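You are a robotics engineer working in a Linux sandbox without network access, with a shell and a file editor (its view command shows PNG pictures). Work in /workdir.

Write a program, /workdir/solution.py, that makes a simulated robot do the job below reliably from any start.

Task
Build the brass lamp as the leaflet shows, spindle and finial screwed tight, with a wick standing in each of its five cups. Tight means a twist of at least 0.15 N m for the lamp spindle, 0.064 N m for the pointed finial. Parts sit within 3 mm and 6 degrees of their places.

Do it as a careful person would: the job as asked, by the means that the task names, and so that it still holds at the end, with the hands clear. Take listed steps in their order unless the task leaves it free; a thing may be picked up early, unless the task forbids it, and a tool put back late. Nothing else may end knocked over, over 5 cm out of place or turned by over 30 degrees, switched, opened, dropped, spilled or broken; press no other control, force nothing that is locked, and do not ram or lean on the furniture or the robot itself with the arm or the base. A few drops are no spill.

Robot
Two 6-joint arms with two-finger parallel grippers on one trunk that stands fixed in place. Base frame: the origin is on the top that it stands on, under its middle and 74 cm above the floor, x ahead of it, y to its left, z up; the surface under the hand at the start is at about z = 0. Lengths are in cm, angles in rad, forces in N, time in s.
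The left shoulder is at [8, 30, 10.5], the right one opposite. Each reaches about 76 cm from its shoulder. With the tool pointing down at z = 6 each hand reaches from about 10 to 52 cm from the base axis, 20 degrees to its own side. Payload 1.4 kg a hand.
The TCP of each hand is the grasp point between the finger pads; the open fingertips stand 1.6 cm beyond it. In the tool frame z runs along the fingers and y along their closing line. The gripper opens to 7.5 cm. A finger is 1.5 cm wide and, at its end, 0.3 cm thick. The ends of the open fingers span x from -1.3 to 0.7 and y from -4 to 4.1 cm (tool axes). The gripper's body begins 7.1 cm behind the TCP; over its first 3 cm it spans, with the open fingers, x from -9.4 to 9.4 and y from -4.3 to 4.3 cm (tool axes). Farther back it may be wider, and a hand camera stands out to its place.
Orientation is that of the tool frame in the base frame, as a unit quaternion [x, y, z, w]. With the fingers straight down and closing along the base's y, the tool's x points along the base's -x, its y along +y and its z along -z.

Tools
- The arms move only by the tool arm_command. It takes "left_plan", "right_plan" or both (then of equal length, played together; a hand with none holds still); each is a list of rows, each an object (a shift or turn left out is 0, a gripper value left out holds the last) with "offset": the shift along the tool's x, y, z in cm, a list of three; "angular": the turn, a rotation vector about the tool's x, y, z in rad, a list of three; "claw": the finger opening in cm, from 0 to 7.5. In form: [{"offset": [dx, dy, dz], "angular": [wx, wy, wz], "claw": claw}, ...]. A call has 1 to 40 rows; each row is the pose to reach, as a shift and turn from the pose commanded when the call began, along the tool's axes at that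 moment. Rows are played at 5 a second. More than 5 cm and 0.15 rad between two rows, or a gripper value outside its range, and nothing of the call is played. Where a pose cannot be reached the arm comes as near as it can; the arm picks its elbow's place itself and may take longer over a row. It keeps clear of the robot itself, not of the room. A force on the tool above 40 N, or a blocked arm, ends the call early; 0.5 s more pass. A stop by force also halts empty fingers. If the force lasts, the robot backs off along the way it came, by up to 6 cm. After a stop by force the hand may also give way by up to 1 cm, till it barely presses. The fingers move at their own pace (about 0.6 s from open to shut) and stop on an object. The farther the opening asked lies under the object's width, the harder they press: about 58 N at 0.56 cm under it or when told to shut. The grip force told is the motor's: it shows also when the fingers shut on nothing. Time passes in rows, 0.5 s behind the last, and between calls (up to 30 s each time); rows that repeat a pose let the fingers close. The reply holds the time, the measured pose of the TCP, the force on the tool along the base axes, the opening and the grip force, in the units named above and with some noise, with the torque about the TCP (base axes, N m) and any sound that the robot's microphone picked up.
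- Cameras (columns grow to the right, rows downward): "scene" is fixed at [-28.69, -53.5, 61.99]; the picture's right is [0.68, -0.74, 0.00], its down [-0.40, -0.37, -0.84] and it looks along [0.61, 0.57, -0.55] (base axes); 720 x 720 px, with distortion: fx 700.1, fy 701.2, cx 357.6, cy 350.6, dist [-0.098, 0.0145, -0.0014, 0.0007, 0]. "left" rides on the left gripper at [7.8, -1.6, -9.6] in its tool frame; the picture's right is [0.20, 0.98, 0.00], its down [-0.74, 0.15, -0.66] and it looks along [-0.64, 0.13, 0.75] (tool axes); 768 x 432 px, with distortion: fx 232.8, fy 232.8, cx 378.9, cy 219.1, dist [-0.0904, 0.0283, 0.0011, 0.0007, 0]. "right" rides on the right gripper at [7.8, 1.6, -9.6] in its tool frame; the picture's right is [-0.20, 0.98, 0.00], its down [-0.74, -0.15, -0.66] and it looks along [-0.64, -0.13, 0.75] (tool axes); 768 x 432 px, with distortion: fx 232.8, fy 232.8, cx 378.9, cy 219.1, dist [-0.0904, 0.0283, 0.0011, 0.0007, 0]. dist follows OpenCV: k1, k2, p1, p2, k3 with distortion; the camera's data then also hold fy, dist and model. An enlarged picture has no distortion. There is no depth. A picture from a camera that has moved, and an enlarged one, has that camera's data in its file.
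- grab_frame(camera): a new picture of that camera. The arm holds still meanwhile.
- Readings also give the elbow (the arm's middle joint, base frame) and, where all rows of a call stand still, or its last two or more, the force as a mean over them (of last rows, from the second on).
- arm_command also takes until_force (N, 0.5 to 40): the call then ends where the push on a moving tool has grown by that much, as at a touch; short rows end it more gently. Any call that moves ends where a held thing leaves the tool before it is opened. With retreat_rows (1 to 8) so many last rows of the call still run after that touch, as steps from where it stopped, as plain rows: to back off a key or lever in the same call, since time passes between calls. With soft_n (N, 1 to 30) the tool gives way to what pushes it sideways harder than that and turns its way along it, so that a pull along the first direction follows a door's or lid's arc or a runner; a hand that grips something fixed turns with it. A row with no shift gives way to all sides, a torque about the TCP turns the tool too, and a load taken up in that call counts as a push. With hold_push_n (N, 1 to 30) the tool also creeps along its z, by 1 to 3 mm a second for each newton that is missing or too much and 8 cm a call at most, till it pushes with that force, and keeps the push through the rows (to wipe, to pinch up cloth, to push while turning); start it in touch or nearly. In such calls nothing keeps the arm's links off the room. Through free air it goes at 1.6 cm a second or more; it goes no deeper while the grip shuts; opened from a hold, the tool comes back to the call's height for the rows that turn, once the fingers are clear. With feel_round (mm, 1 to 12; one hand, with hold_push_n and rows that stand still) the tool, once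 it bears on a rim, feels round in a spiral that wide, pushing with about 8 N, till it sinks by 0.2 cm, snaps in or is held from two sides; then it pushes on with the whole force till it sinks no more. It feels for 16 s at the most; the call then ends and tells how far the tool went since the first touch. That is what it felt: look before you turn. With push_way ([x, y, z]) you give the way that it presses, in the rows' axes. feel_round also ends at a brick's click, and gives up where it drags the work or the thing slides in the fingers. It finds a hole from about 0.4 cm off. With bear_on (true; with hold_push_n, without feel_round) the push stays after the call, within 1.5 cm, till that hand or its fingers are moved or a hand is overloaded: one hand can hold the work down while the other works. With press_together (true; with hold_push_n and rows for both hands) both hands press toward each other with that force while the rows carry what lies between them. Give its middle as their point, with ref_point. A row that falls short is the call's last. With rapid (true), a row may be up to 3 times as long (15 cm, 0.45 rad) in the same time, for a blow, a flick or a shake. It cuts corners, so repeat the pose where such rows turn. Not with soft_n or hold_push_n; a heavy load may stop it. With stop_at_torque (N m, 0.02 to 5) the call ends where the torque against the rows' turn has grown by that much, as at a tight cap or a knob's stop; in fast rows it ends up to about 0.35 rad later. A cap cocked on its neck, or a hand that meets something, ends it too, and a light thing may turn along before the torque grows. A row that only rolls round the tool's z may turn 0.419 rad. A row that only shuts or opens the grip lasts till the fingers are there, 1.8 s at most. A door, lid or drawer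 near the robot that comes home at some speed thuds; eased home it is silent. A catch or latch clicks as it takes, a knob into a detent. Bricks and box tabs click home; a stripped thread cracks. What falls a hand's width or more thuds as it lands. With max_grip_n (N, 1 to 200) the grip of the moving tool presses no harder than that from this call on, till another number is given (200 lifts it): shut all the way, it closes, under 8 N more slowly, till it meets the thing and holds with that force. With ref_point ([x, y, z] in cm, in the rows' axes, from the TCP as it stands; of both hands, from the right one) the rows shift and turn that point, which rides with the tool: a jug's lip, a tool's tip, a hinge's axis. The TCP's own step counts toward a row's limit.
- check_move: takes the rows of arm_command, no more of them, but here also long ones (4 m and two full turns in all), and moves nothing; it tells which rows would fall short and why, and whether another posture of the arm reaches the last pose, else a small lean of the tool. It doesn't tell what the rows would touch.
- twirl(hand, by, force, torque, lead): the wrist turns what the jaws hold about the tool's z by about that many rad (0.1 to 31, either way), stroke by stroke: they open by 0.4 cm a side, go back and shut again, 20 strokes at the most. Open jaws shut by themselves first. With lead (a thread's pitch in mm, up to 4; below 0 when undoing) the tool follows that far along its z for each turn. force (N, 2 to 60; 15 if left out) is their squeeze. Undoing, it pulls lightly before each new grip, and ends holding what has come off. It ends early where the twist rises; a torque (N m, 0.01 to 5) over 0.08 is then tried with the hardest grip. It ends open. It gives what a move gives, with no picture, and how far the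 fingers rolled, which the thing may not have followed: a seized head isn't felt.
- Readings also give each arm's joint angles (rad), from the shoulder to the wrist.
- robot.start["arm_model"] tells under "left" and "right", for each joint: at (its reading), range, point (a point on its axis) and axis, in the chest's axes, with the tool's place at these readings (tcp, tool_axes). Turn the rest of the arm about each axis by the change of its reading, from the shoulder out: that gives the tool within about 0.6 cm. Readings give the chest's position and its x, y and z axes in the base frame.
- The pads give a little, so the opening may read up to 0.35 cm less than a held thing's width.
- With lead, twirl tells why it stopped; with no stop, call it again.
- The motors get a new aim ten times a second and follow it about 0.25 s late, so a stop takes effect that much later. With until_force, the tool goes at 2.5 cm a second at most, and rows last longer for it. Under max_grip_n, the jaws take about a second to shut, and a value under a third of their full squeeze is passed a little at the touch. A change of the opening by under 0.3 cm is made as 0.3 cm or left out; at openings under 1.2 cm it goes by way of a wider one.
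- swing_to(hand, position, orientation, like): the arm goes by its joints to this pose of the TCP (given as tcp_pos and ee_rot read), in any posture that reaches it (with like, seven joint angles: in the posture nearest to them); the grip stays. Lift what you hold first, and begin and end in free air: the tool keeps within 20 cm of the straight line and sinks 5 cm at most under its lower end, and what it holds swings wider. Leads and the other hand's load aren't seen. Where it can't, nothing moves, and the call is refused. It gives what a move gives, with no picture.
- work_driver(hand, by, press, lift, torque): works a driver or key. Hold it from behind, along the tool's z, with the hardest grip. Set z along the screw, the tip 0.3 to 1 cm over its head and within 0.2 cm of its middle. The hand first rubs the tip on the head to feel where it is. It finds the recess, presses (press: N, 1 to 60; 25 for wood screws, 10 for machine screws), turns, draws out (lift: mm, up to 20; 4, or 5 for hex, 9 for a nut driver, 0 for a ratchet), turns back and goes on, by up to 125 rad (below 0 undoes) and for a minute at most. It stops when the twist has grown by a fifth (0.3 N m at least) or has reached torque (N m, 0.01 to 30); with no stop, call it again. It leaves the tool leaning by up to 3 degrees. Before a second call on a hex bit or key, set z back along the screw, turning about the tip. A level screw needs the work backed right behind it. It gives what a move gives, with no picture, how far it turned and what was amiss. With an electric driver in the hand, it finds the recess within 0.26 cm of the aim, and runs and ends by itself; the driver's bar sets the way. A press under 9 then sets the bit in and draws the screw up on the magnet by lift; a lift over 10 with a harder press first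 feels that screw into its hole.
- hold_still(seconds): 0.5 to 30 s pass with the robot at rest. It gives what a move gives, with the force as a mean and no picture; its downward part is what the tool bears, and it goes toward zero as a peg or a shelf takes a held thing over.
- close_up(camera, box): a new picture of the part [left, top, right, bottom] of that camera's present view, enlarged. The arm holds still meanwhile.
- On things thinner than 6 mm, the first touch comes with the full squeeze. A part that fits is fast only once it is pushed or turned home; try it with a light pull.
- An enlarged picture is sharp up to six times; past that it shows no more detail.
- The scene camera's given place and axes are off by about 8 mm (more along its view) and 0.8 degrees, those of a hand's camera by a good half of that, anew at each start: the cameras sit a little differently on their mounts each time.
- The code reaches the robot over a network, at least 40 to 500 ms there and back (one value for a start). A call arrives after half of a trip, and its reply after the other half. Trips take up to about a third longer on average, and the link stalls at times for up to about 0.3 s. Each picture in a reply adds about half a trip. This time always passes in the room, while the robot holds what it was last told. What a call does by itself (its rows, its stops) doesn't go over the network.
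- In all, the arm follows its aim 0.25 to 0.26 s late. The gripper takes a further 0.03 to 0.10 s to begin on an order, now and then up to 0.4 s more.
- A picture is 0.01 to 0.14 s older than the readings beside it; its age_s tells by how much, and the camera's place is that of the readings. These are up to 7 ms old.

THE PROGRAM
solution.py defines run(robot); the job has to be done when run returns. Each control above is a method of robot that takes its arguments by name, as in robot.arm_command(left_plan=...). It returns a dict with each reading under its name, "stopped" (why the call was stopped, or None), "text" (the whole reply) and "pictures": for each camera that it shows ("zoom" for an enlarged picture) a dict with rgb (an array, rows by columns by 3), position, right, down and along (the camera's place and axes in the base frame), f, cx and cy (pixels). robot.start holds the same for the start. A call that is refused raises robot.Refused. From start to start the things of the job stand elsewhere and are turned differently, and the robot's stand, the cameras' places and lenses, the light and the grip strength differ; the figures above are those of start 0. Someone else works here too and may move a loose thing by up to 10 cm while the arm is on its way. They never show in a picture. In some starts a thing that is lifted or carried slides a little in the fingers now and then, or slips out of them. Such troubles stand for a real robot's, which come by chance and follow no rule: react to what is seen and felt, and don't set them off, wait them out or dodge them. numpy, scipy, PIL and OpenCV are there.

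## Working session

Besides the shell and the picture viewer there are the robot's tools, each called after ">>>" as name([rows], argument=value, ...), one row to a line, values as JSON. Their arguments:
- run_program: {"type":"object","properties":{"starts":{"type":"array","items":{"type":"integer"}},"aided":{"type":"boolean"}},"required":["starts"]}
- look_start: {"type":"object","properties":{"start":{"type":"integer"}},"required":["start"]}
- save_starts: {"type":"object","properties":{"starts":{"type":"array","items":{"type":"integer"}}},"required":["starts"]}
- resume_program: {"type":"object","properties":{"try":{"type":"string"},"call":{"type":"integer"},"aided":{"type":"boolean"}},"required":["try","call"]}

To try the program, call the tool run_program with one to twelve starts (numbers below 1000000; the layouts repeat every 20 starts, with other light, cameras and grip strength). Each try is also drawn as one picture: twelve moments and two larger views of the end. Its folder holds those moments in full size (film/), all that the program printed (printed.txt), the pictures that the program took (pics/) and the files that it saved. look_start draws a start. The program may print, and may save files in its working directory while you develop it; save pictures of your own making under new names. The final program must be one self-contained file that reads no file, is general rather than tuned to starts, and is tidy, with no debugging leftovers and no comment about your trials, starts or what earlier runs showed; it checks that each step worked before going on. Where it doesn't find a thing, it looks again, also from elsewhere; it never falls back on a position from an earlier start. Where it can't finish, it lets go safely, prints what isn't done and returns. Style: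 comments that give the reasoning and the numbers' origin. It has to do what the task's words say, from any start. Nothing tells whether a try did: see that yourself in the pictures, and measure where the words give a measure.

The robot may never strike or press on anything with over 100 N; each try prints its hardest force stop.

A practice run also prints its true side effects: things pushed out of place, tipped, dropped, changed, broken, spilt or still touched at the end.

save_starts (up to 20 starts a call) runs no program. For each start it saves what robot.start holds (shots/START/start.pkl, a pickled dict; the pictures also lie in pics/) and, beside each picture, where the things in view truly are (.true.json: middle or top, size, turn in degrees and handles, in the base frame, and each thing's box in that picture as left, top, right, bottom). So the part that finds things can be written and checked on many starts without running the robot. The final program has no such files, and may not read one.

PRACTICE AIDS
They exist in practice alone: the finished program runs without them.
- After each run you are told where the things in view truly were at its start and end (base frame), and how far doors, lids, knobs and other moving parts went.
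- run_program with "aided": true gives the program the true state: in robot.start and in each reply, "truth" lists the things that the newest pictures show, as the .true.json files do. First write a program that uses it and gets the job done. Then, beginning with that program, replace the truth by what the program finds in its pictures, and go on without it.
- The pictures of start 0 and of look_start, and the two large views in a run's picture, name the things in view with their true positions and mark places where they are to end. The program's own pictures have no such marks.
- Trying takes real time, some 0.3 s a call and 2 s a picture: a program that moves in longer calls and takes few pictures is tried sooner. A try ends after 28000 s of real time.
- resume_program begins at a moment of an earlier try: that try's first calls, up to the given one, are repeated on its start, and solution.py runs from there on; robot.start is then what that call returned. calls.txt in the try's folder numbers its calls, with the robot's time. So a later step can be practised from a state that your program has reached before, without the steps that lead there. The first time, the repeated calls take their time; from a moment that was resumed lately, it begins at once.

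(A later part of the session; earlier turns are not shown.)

View /workdir/runs/007_start3/film.png

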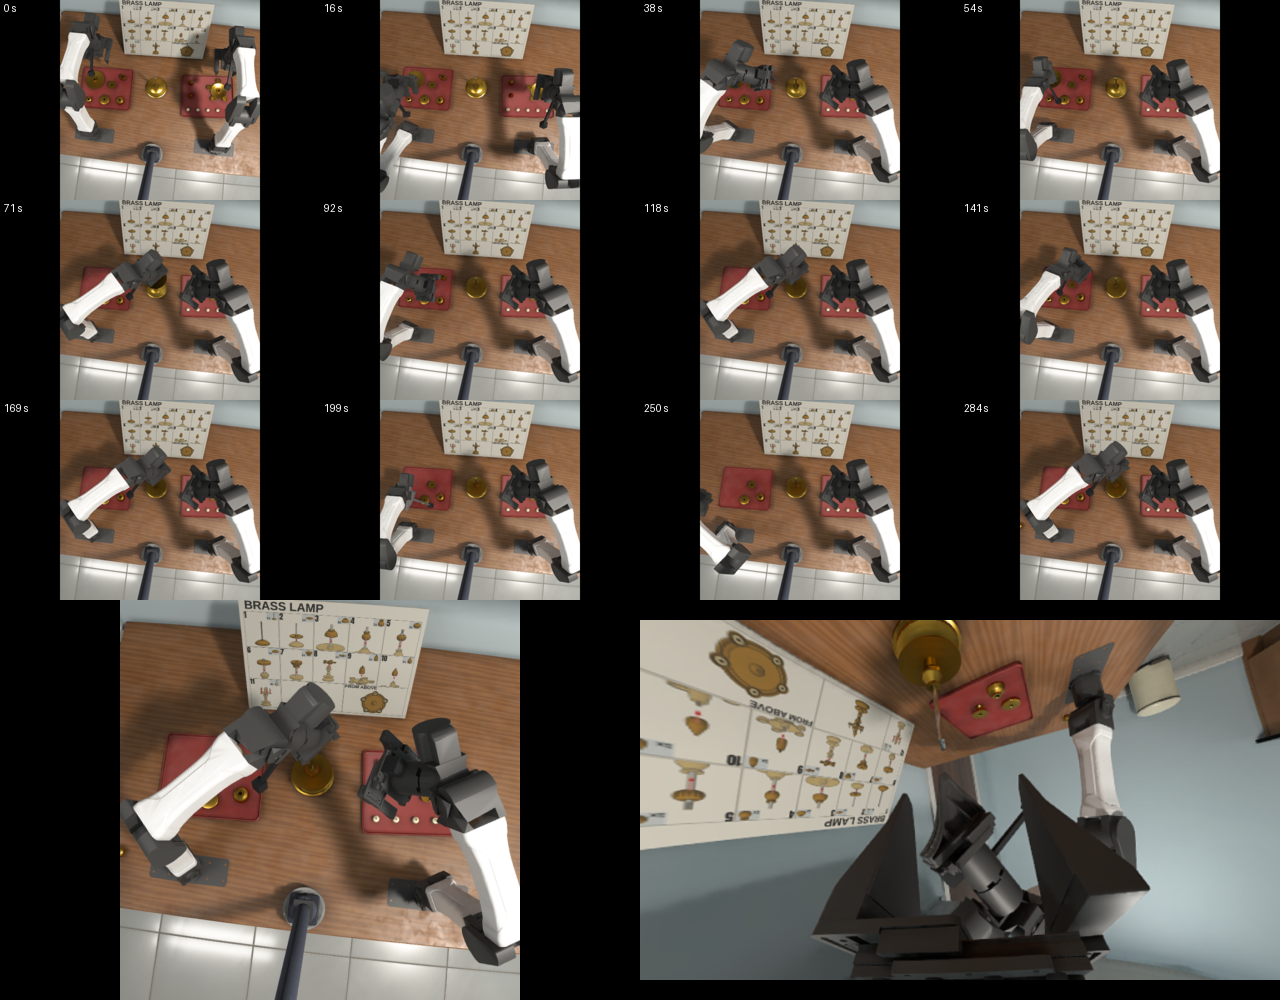

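```bash
cd /workdir; ls; ls dev src runs; wc -l src/* dev/*.py; cat src/00_head.py src/10_vision.py
```

```text
dev
pics
runs
shots
solution.py
src
start0
dev:
ba.py
e1.py
e2.py
e3.py
e4.py
env.py
err3.py
fitk.py
kin0.py
lib0.py
load.py
logger.py
mk.sh
mont.py
sfm.py
t1.py
t2.py
t3.py
t4.py

runs:
002_start1
003_start3
004_start3
005_start3
006_start3
007_start3

src:
00_head.py
10_vision.py
20_arm.py
30_motion.py
    4 src/00_head.py
  255 src/10_vision.py
  125 src/20_arm.py
  118 src/30_motion.py
   60 dev/ba.py
   17 dev/e1.py
   41 dev/e2.py
   23 dev/e3.py
   49 dev/e4.py
    3 dev/env.py
    1 dev/err3.py
   44 dev/fitk.py
   37 dev/kin0.py
   64 dev/lib0.py
   19 dev/load.py
   16 dev/logger.py
    9 dev/mont.py
   26 dev/sfm.py
   52 dev/t1.py
   32 dev/t2.py
   39 dev/t3.py
   19 dev/t4.py
 1053 total
import numpy as np
import cv2
from scipy.spatial.transform import Rotation
PIXEL_MIDDLE = 0.0
# --------------------------------------------------------------------------- small geometry
UP = np.array([0.0, 0.0, 1.0])


def rot(vector):
    return cv2.Rodrigues(np.asarray(vector, float))[0]


def rotvec(matrix):
    return Rotation.from_matrix(matrix).as_rotvec()


def norm(v):
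    return float(np.linalg.norm(v))


def frame(p=(0, 0, 0), R=None):
    T = np.eye(4)
    T[:3, 3] = p
    if R is not None:
        T[:3, :3] = R
    return T


def inverse(T):
    return frame(-T[:3, :3].T @ T[:3, 3], T[:3, :3].T)


def apply(T, points):
    return np.asarray(points, float) @ T[:3, :3].T + T[:3, 3]


def nudge(x):
    """The frame of a small shift x[:3] and turn x[3:]."""
    return frame(x[:3], rot(x[3:6]))


def shifted(T, shift):
    return frame(T[:3, 3] + shift, T[:3, :3])


def turned(T, vector, about):
    """T turned by a rotation vector of the base frame about a point."""
    R = rot(vector)
    return frame(about + R @ (T[:3, 3] - about), R @ T[:3, :3])


def lean(T):
    """Degrees between a frame's z and the vertical."""
    return float(np.degrees(np.arccos(np.clip(T[2, 2], -1, 1))))


# --------------------------------------------------------------------------- shapes and pictures
class Shape:
    """A union of convex solids, with the weights of log(R, G, B) that make it stand out from its
    surroundings (None for a mirror-like thing, whose edges may have either sign)."""

    def __init__(self, solids, tint):
        self.solids = [np.asarray(s, float) for s in solids]
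        self.tint = None if tint is None else np.array(tint, np.float32)
        self.points = np.vstack(self.solids)
        self.radius = float(np.hypot(self.points[:, 0], self.points[:, 1]).max())
        self.height = float(self.points[:, 2].max())


def lathe(profile, sides=48, at=(0.0, 0.0)):
    """The convex solids of a turned part from its (radius, height) profile, bottom to top."""
    a = np.arange(sides) * 2 * np.pi / sides
    rings = [np.c_[at[0] + r * np.cos(a), at[1] + r * np.sin(a), np.full(sides, z)] for r, z in profile]
    solids, first = [], 0
    for i in range(1, len(profile)):
        if i + 1 < len(profile):
            u, v = np.subtract(profile[i], profile[i - 1]), np.subtract(profile[i + 1], profile[i])
            if u[0] * v[1] - u[1] * v[0] >= 0:  # still convex here
                continue
        if profile[i][1] > profile[first][1]:
            solids.append(np.vstack(rings[first:i + 1]))
        first = i
    return solids


class View:
    """A picture with its lens and the pose of its camera."""

    def __init__(self, picture, pose):
        self.rgb = np.ascontiguousarray(picture["rgb"][:, :, :3]).astype(np.float32)
        self.smooth = cv2.GaussianBlur(self.rgb, (0, 0), 0.7)
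        self.size = np.array(self.rgb.shape[1::-1])
        self.f = np.array([picture["f"], picture.get("fy", picture["f"])], float)
        self.c = np.array([picture["cx"], picture["cy"]], float) - PIXEL_MIDDLE
        self.dist = np.array(picture.get("dist", np.zeros(5)), float)
        self.pose = pose
        self.blinds = []  # solids, in the camera's frame, that hide what lies behind them

    def pixels(self, xy):
        k1, k2, p1, p2, k3 = self.dist
        x, y = xy[..., 0], xy[..., 1]
        r2 = x * x + y * y
        k = 1 + r2 * (k1 + r2 * (k2 + r2 * k3))
        return np.stack([x * k + 2 * p1 * x * y + p2 * (r2 + 2 * x * x),
                         y * k + p1 * (r2 + 2 * y * y) + 2 * p2 * x * y], -1) * self.f + self.c

    def rays(self, uv):
        K = np.array([[self.f[0], 0, self.c[0]], [0, self.f[1], self.c[1]], [0, 0, 1]])
        xy = cv2.undistortPointsIter(np.asarray(uv, float).reshape(-1, 1, 2), K, self.dist, None, None, (3, 30, 1e-9))
        return np.c_[xy[:, 0], np.ones(len(xy))] @ self.pose[:3, :3].T

    def project(self, points):
        return self.pixels(flatten(apply(inverse(self.pose), points)))

    def holds(self, uv, margin=2):
        return ((uv > margin) & (uv < self.size - 1 - margin)).all(-1)


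def flatten(points):
    return points[..., :2] / np.maximum(points[..., 2:], 0.5)


def hull(xy):
    """Indices of a convex hull's corners, and its sides' outward normals and offsets."""
    index = cv2.convexHull((xy * 1000).astype(np.float32), returnPoints=False)[:, 0]
    side = np.roll(xy[index], -1, 0) - xy[index]
    normal = np.c_[side[:, 1], -side[:, 0]] / np.maximum(np.linalg.norm(side, axis=1), 1e-12)[:, None]
    return index, normal, (normal * xy[index]).sum(1)


def outline(shape, in_camera, view, count=160, blinds=()):
    """Evenly spread points of a shape's outline (its own frame) that the view shows, with their
    outward normals in the picture."""
    flats = [flatten(apply(in_camera, s)) for s in shape.solids]
    hulls = [hull(xy) for xy in flats]
    whole = np.vstack(flats)
    step = max(np.ptp(np.clip(whole, -2, 2), axis=0).sum() * 2 / count, 1.5 / view.f[0])
    points, normals = [], []
    for i, (index, normal, _) in enumerate(hulls):
        ends = shape.solids[i][np.r_[index, index[0]]]
        depth = np.maximum(apply(in_camera, ends)[:, 2], 0.5)
        run = np.r_[0, np.cumsum(np.linalg.norm(np.diff(flats[i][np.r_[index, index[0]]], axis=0), axis=1))]
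        s = np.arange(step / 2, run[-1], step)
        k = np.searchsorted(run, s) - 1
        w = (s - run[k]) / (run[k + 1] - run[k])
        w = w * depth[k] / (w * depth[k] + (1 - w) * depth[k + 1])
        p, n = ends[k] + w[:, None] * (ends[k + 1] - ends[k]), normal[k]
        outside = flatten(apply(in_camera, p)) + n * 1.5 / view.f[0]
        keep = np.ones(len(p), bool)
        for j, (_, a, b) in enumerate(hulls):
            if j != i:
                keep &= (outside @ a.T - b).max(1) > 0
        points.append(p[keep])
        normals.append(n[keep])
    points, normals = np.vstack(points), np.vstack(normals)
    seen = apply(in_camera, points)
    xy = flatten(seen)
    keep = (seen[:, 2] > 1) & (np.abs(xy) < 2.2).all(1) & view.holds(view.pixels(xy), 3)
    for solid in list(view.blinds) + list(blinds):
        if solid[:, 2].min() > 0.5:
            _, a, b = hull(flatten(solid))
            keep &= ((xy @ a.T - b).max(1) > 0.006) | (seen[:, 2] < solid[:, 2].min())
    return points[keep], normals[keep]


def edge_strength(view, tint, xy, normals, reach):
    """Across each outline point, one pixel apart out to reach: colours and strength of edge."""
    steps = np.arange(-reach - 3, reach + 4) / view.f[0]
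    along = np.c_[-normals[:, 1], normals[:, 0]] / view.f[0]
    colours = 0
    for side in (-1, 0, 1):
        uv = view.pixels((xy + side * along)[:, None] + normals[:, None] * steps[:, None]).astype(np.float32)
        colours = colours + cv2.remap(view.smooth, uv[..., 0], uv[..., 1], cv2.INTER_LINEAR, borderMode=cv2.BORDER_REPLICATE) / 3
    logs = np.log(colours + 12)  # the 12 keeps the grain of dark places down
    drop = (logs[:, 1:-5] + logs[:, 2:-4] - logs[:, 4:-2] - logs[:, 5:-1]) / 2
    return colours, np.linalg.norm(drop, axis=2) * 0.7 if tint is None else drop @ tint


def find_edges(view, tint, xy, normals, reach):
    """How far out along each normal (pixels) the edge lies, and how clear it is (0 to 1)."""
    colours, strength = edge_strength(view, tint, xy, normals, reach)
    offsets = np.arange(-reach, reach + 1)
    rows = np.arange(len(xy))[:, None]
    peak = np.argmax(np.sqrt(np.maximum(strength, 0)) * (1 - 0.5 * (offsets / reach) ** 2), 1)
    # The edge lies where the colour is half way from inside to outside; logs would bias it.
    near = colours[rows, peak[:, None] + np.arange(7)]
    change = near[:, 6] - near[:, 0]
    rise = np.maximum((np.diff(near, axis=1) * change[:, None]).sum(2), 0) ** 2 + 1e-9
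    offset = offsets[peak] + (rise * (np.arange(6) - 2.5)).sum(1) / rise.sum(1)
    return offset, np.clip((strength[rows[:, 0], peak] - 0.04) / 0.12, 0, 1)


def best_shift(view, shape, in_camera, reach, blinds=()):
    """The turn of the line of sight, up to reach (rad), that lays the outline best on the
    picture's edges. Gives the moved pose and the mean strength of those edges."""
    points, normals = outline(shape, in_camera, view, 120, blinds)
    if len(points) < 8:
        return in_camera, 0.0
    xy = flatten(apply(in_camera, points))
    step = max(reach / 16, 1 / view.f[0])
    grid = np.arange(-reach, reach + step / 2, step)
    shifts = np.stack(np.meshgrid(grid, grid), -1).reshape(-1, 2)
    logs = np.log(cv2.GaussianBlur(view.rgb, (0, 0), 0.6 * step * view.f[0]) + 12)
    moved = xy + shifts[:, None]
    inner, outer = (view.pixels(moved + side * step * normals).astype(np.float32) for side in (-1, 1))
    drop = (cv2.remap(logs, inner[..., 0], inner[..., 1], cv2.INTER_LINEAR, borderMode=cv2.BORDER_REPLICATE)
            - cv2.remap(logs, outer[..., 0], outer[..., 1], cv2.INTER_LINEAR, borderMode=cv2.BORDER_REPLICATE))
    strength = np.linalg.norm(drop, axis=2) * 0.7 if shape.tint is None else drop @ shape.tint
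    score = np.tanh(strength / 0.25).mean(1)
    best = int(np.argmax(score - 0.05 * (shifts ** 2).sum(1) / reach ** 2))
    middle = apply(in_camera, points).mean(0)
    return shifted(in_camera, np.r_[shifts[best], 0] * middle[2]), float(score[best])


class Fit:
    """Moves parameters x until the outlines of shapes lie on the edges in pictures.

    sights: (view, shape) pairs; poses(x): each shape's pose in its camera's frame; spread: how far
    each parameter is expected to lie from prior; reaches: the search width of each round, in pixels.
    Afterwards support tells for each sight which share of its outline has a clear edge close by."""

    def __init__(self, sights, poses, prior, spread, reaches=(12, 8, 5, 3, 3), x=None, blinds=None, count=160):
        prior, spread = np.array(prior, float), np.array(spread, float)
        x = prior.copy() if x is None else np.array(x, float)
        for reach in reaches:
            now = np.array(poses(x))
            moved = np.array([poses(x + step) for step in np.eye(len(x)) * 1e-5])
            rates = (moved - now)[:, :, :3] / 1e-5
            rows, misses, weights, owners = [], [], [], []
            for k, (view, shape) in enumerate(sights):
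                points, normals = outline(shape, now[k], view, count, blinds(x, k) if blinds else ())
                if not len(points):
                    continue
                seen = apply(now[k], points)
                xy = flatten(seen)
                miss, weight = find_edges(view, shape.tint, xy, normals, reach)
                slope = np.c_[normals, -(normals * xy).sum(1)] * view.f[0] / seen[:, 2:]
                rows.append(np.einsum("ni,pij,nj->np", slope, rates[:, k], np.c_[points, np.ones(len(points))], optimize=True))
                misses.append(miss)
                weights.append(weight)
                owners.append(np.full(len(miss), k))
            if not rows:
                rows, misses, weights, owners = [np.zeros((0, len(x)))], [np.zeros(0)], [np.zeros(0)], [np.zeros(0, int)]
            J, miss, weight, owner = np.vstack(rows), np.hstack(misses), np.hstack(weights), np.hstack(owners)
            step = np.zeros(len(x))
            for width in (1.0, 0.6, 0.4, 0.3):
                scale = max(width * reach, 1.0)
                # Neighbouring points err together, so each counts as if it were good to 2 pixels only.
                w = weight / (1 + ((miss - J @ step) / scale) ** 2) ** 2 / max(2.0, scale) ** 2
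                H = (J.T * w) @ J + np.diag(spread ** -2.0)
                step = np.linalg.solve(H, (J.T * w) @ miss + (prior - x) / spread ** 2)
            x = x + step
        left = miss - J @ step
        good = weight * (np.abs(left) < 2.0)
        self.x, self.covariance = x, np.linalg.inv(H)
        self.sigma = np.sqrt(np.diag(self.covariance))
        self.points = np.bincount(owner, minlength=len(sights))
        self.support = np.bincount(owner, good, len(sights)) / np.maximum(self.points, 1)
        self.miss = float(np.sqrt((good * left ** 2).sum() / max(good.sum(), 1e-9)))
```

```bash
cd /workdir; cat src/20_arm.py src/30_motion.py
```

```text
# --------------------------------------------------------------------------- the arms
JOINTS = [0, 1, 3, 4, 5, 6]  # the third of the seven listed joints has no range
DOWN = np.diag([-1.0, 1.0, -1.0])  # the tool pointing down, fingers closing along the base's y


def tool_axes(heading, tilt):
    """The tool leaning out of the vertical by tilt toward heading, its closing line level."""
    return rot([0, 0, heading]) @ rot([0, -tilt, 0]) @ DOWN


def heading_of(T):
    return float(np.arctan2(-T[0, 1], T[1, 1]))


def tilt_of(T):
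    return float(np.arctan2(-T[2, 0], -T[2, 2]))


def wrap(angle):
    return (angle + np.pi) % (2 * np.pi) - np.pi


def nearest_rotation(matrix):
    u, _, vt = np.linalg.svd(np.asarray(matrix, float))
    return u @ vt


def camera_frame(picture):
    return frame(picture["position"], nearest_rotation(np.c_[picture["right"], picture["down"], picture["along"]]))


class Arm:
    """One arm's kinematics. 'Told' poses are those of the readings and commands. The true pose
    differs by fixed errors of the joints, of the base and of the camera's mount (self.errors, found
    from pictures at the start), and by a little sag of each joint under the arm's weight."""

    # Expected size of the errors: joint offsets (the waist's is part of the base's), the camera's
    # shift and turn on its mount, the base's shift and turn, and the share by which the sag differs.
    SPREAD = np.r_[1e-4, [0.04] * 5, [0.35] * 3, [0.007] * 3, [1.0] * 3, [0.02] * 3, 0.5]
    WEIGHTS = np.array([1.4, 1.0, 0.45, 0.4, 0.6]) * 0.098  # links, in N m per cm of lever
    SAG = np.radians([0.0, 0.045, 0.1, 0.3, 1.2, 0.3])  # per N m; fitted to camera poses

    def __init__(self, side, start):
        model = start["arm_model"][side]
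        chest = np.array(start["chest position"], float)
        self.side = side
        self.sign = 1.0 if side == "left" else -1.0
        self.at = np.array(model["at"])[JOINTS]
        self.range = np.array(model["range"])[JOINTS]
        self.points = np.array(model["point"])[JOINTS] + chest
        axes = np.array(model["axis"])[JOINTS]
        self.axes = axes / np.linalg.norm(axes, axis=1)[:, None]
        self.home = frame(np.array(model["tcp"]) + chest, nearest_rotation(np.array(model["tool_axes"]).T))
        self.told_mount = inverse(self.home) @ camera_frame(start["pictures"][side])
        self.errors = np.zeros(len(self.SPREAD))
        self.base = np.r_[self.points[0, :2], 0.0]
        self.aim = self.home.copy()  # the told pose last commanded
        self.goal = self.home.copy()  # the true pose that was meant by it
        self.take(start)

    def take(self, reply):
        side = self.side
        self.told = frame(reply[side + "_tcp_pos"], Rotation.from_quat(reply[side + "_ee_rot"]).as_matrix())
        self.q = np.array(reply[side + "_joint angles"])[JOINTS]
        self.gap = reply[side + "_finger_gap"]
        self.force = np.array(reply.get(side + "_mean force", reply[side + "_force"]))
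        self.torque = np.array(reply[side + "_wrist_torque"])

    def chain(self, q):
        """The tool's pose, and each joint's axis and a point on it."""
        R, t, axes, points = np.eye(3), np.zeros(3), [], []
        for axis, point, angle in zip(self.axes, self.points, q - self.at):
            axes.append(R @ axis)
            points.append(R @ point + t)
            step = rot(axis * angle)
            t, R = t + R @ (point - step @ point), R @ step
        return frame(t, R) @ self.home, np.array(axes), np.array(points)

    def solve(self, T, q=None):
        """Joint angles of a told pose, with no regard to their ranges; None if out of reach."""
        if q is None:
            out = T[:3, 3] - 15 * T[:3, 2] - self.base
            q = np.array([np.arctan2(out[1], max(out[0], 3.0)) * self.axes[0, 2], 0.0, 1.7, 0.9, np.pi / 2, 0.0])
        for _ in range(40):
            now, axes, points = self.chain(q)
            error = np.r_[T[:3, 3] - now[:3, 3], 20 * cv2.Rodrigues(T[:3, :3] @ now[:3, :3].T)[0].ravel()]
            if norm(error) < 2e-3:
                return q
            J = np.c_[np.cross(axes, now[:3, 3] - points), 20 * axes].T
            step = np.linalg.solve(J.T @ J + 0.05 * np.eye(6), J.T @ error)
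            q = q + step * min(1.0, 0.5 / np.abs(step).max())
        return None

    def sag(self, q):
        T, axes, p = self.chain(q)
        middles = np.array([(p[1] + p[2]) / 2, (p[2] + p[3]) / 2, p[4], p[5], apply(T, [-4, 0, -10])])
        moments = [self.WEIGHTS[j - 1:] @ (middles[j - 1:] - p[j]) for j in range(1, 6)]
        return self.SAG * np.r_[0, np.sum(axes[1:] * np.cross(moments, -UP), 1)]

    def footing(self, errors):
        return shifted(turned(np.eye(4), errors[15:18], self.base), errors[12:15])

    def true_pose(self, q, errors=None, sag=None):
        errors = self.errors if errors is None else errors
        sag = self.sag(q) if sag is None else sag
        return self.footing(errors) @ self.chain(q + errors[:6] + sag * (1 + errors[18]))[0]

    def joints_for(self, T, near=None):
        """The told joint angles that put the tool truly at T; None if out of reach."""
        q = self.solve(inverse(self.footing(self.errors)) @ T, near)
        return None if q is None else q - self.errors[:6] - self.sag(q) * (1 + self.errors[18])

    def spare(self, q):
        """The least distance of joint angles to the ends of their ranges."""
        return -1.0 if q is None else float(np.minimum(q - self.range[:, 0], self.range[:, 1] - q).min())

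    def mount(self, errors=None):
        return self.told_mount @ nudge((self.errors if errors is None else errors)[6:12])

    @property
    def pose(self):
        return self.true_pose(self.solve(self.told, self.q))

    def bearing(self, point):
        return float(np.arctan2(point[1] - self.base[1], point[0] - self.base[0]))
# --------------------------------------------------------------------------- moving and looking
class Trouble(Exception):
    """A step did not work."""


def between(A, B, w):
    """The pose a share w of the way from A to B: a straight line, turning evenly about the vertical."""
    turn = wrap(heading_of(B) - heading_of(A))
    rest = rotvec(rot([0, 0, -turn]) @ B[:3, :3] @ A[:3, :3].T)
    return frame(A[:3, 3] + w * (B[:3, 3] - A[:3, 3]), rot([0, 0, w * turn]) @ rot(w * rest) @ A[:3, :3])


def spaced(poses, speed, turn_speed=0.55):
    """Poses a row apart (5 rows a second) along the given ones, easing in and out."""
    legs = [max(norm(B[:3, 3] - A[:3, 3]) / speed, norm(rotvec(B[:3, :3] @ A[:3, :3].T)) / turn_speed, 1e-6)
            for A, B in zip(poses, poses[1:])]
    ends = np.r_[0, np.cumsum(legs)]
    count = int(np.ceil(ends[-1] * 5)) + (2 if ends[-1] > 0.4 else 0)
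    pace = np.minimum(np.minimum(np.arange(1, count + 1), np.arange(count, 0, -1)) / 3, 1)
    rows = []
    for t in np.cumsum(pace) / pace.sum() * ends[-1]:
        k = min(np.searchsorted(ends, t) - 1, len(legs) - 1)
        rows.append(between(poses[k], poses[k + 1], (t - ends[k]) / legs[k]))
    return rows


class Body:
    """The robot's calls, in true poses."""

    def __init__(self, robot):
        self.robot = robot
        self.left, self.right = Arm("left", robot.start), Arm("right", robot.start)

    def call(self, name, **arguments):
        reply = getattr(self.robot, name)(**arguments)
        if "left_tcp_pos" in reply:
            self.left.take(reply)
            self.right.take(reply)
        return reply

    def other(self, arm):
        return self.right if arm is self.left else self.left

    def told_poses(self, arm, poses):
        q, told = arm.q, []
        for T in poses:
            q = arm.joints_for(T, q)
            if q is None:
                raise Trouble("the %s arm cannot reach %s" % (arm.side, T[:3, 3].round(1)))
            told.append(arm.chain(q)[0])
        return told

    @staticmethod
    def rows(start, told):
        steps = [inverse(start) @ T for T in told]
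        return [{"offset": S[:3, 3].tolist(), "angular": rotvec(S[:3, :3]).tolist()} for S in steps]

    def play(self, arm, poses, claw=None, keep_bias=False, **options):
        """Runs through true poses, a row each. With keep_bias the command keeps the lead over its
        goal that earlier corrections gave it. Gives the reason of an early stop, or None."""
        told = self.told_poses(arm, [arm.goal] + poses)
        bias = arm.aim[:3, 3] - told[0][:3, 3]
        twist = rotvec(arm.aim[:3, :3] @ told[0][:3, :3].T)
        shares = np.ones(len(poses)) if keep_bias else np.linspace(1, 0, len(poses) + 1)[1:]
        told = [frame(T[:3, 3] + w * bias, rot(w * twist) @ T[:3, :3]) for T, w in zip(told[1:], shares)]
        for first in range(0, len(told), 40):
            part = told[first:first + 40]
            rows = self.rows(arm.aim, part)
            if claw is not None:
                rows[0]["claw"] = float(claw)
            reply = self.call("arm_command", **{arm.side + "_plan": rows}, **options)
            if reply["stopped"]:
                arm.aim, arm.goal = arm.told.copy(), arm.pose
                return reply["stopped"]
            arm.aim, arm.goal = part[-1], poses[first + len(part) - 1]
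        return None

    def move(self, arm, *poses, speed=12.0, turn_speed=0.55, **options):
        return self.play(arm, spaced([arm.goal] + list(poses), speed, turn_speed), **options)

    def correct(self, arm, target, speed=4.0, **options):
        """Moves by what the readings say is missing, which takes out sag and friction."""
        arm.goal = arm.pose
        return self.move(arm, target, speed=speed, keep_bias=True, **options)

    def settle(self, arm, target, within=0.08, tries=3):
        for _ in range(tries):
            if norm(arm.pose[:3, 3] - target[:3, 3]) < within:
                break
            self.correct(arm, target)
        arm.goal = target

    def jaws(self, arm, opening, force=None):
        options = {} if force is None else {"max_grip_n": force}
        return self.call("arm_command", **{arm.side + "_plan": [{"claw": float(opening)}] * 2}, **options)

    def anchor(self, arm):
        """Sends the arm to where it is, so that the commanded pose is known again."""
        self.call("swing_to", hand=arm.side, position=arm.told[:3, 3].tolist(),
                  orientation=Rotation.from_matrix(arm.told[:3, :3]).as_quat().tolist())

    def look(self, arm, points=None, margin=0.5):
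        """A picture of a hand's camera: the whole, or enlarged round points with a margin in cm."""
        if points is None:
            picture = self.call("grab_frame", camera=arm.side)["pictures"][arm.side]
        else:
            wide = View(self.robot.start["pictures"][arm.side], arm.pose @ arm.mount())
            uv = wide.project(points)
            pad = margin * wide.f[0] / norm(np.mean(points, 0) - wide.pose[:3, 3])
            # A sixth of the picture is the smallest box that still gains detail.
            half = wide.size / 2 * np.clip(((np.ptp(uv, axis=0) + 2 * pad) / wide.size).max(), 1 / 6, 0.95)
            middle = np.clip((uv.min(0) + uv.max(0)) / 2, half, wide.size - half)
            box = [int(v) for v in np.r_[middle - half, middle + half]]
            picture = self.call("close_up", camera=arm.side, box=box)["pictures"]["zoom"]
        q = arm.solve(camera_frame(picture) @ inverse(arm.told_mount), arm.q)
        view = View(picture, arm.true_pose(q) @ arm.mount())
        view.arm, view.q, view.gap = arm, q, arm.gap
        return view
```

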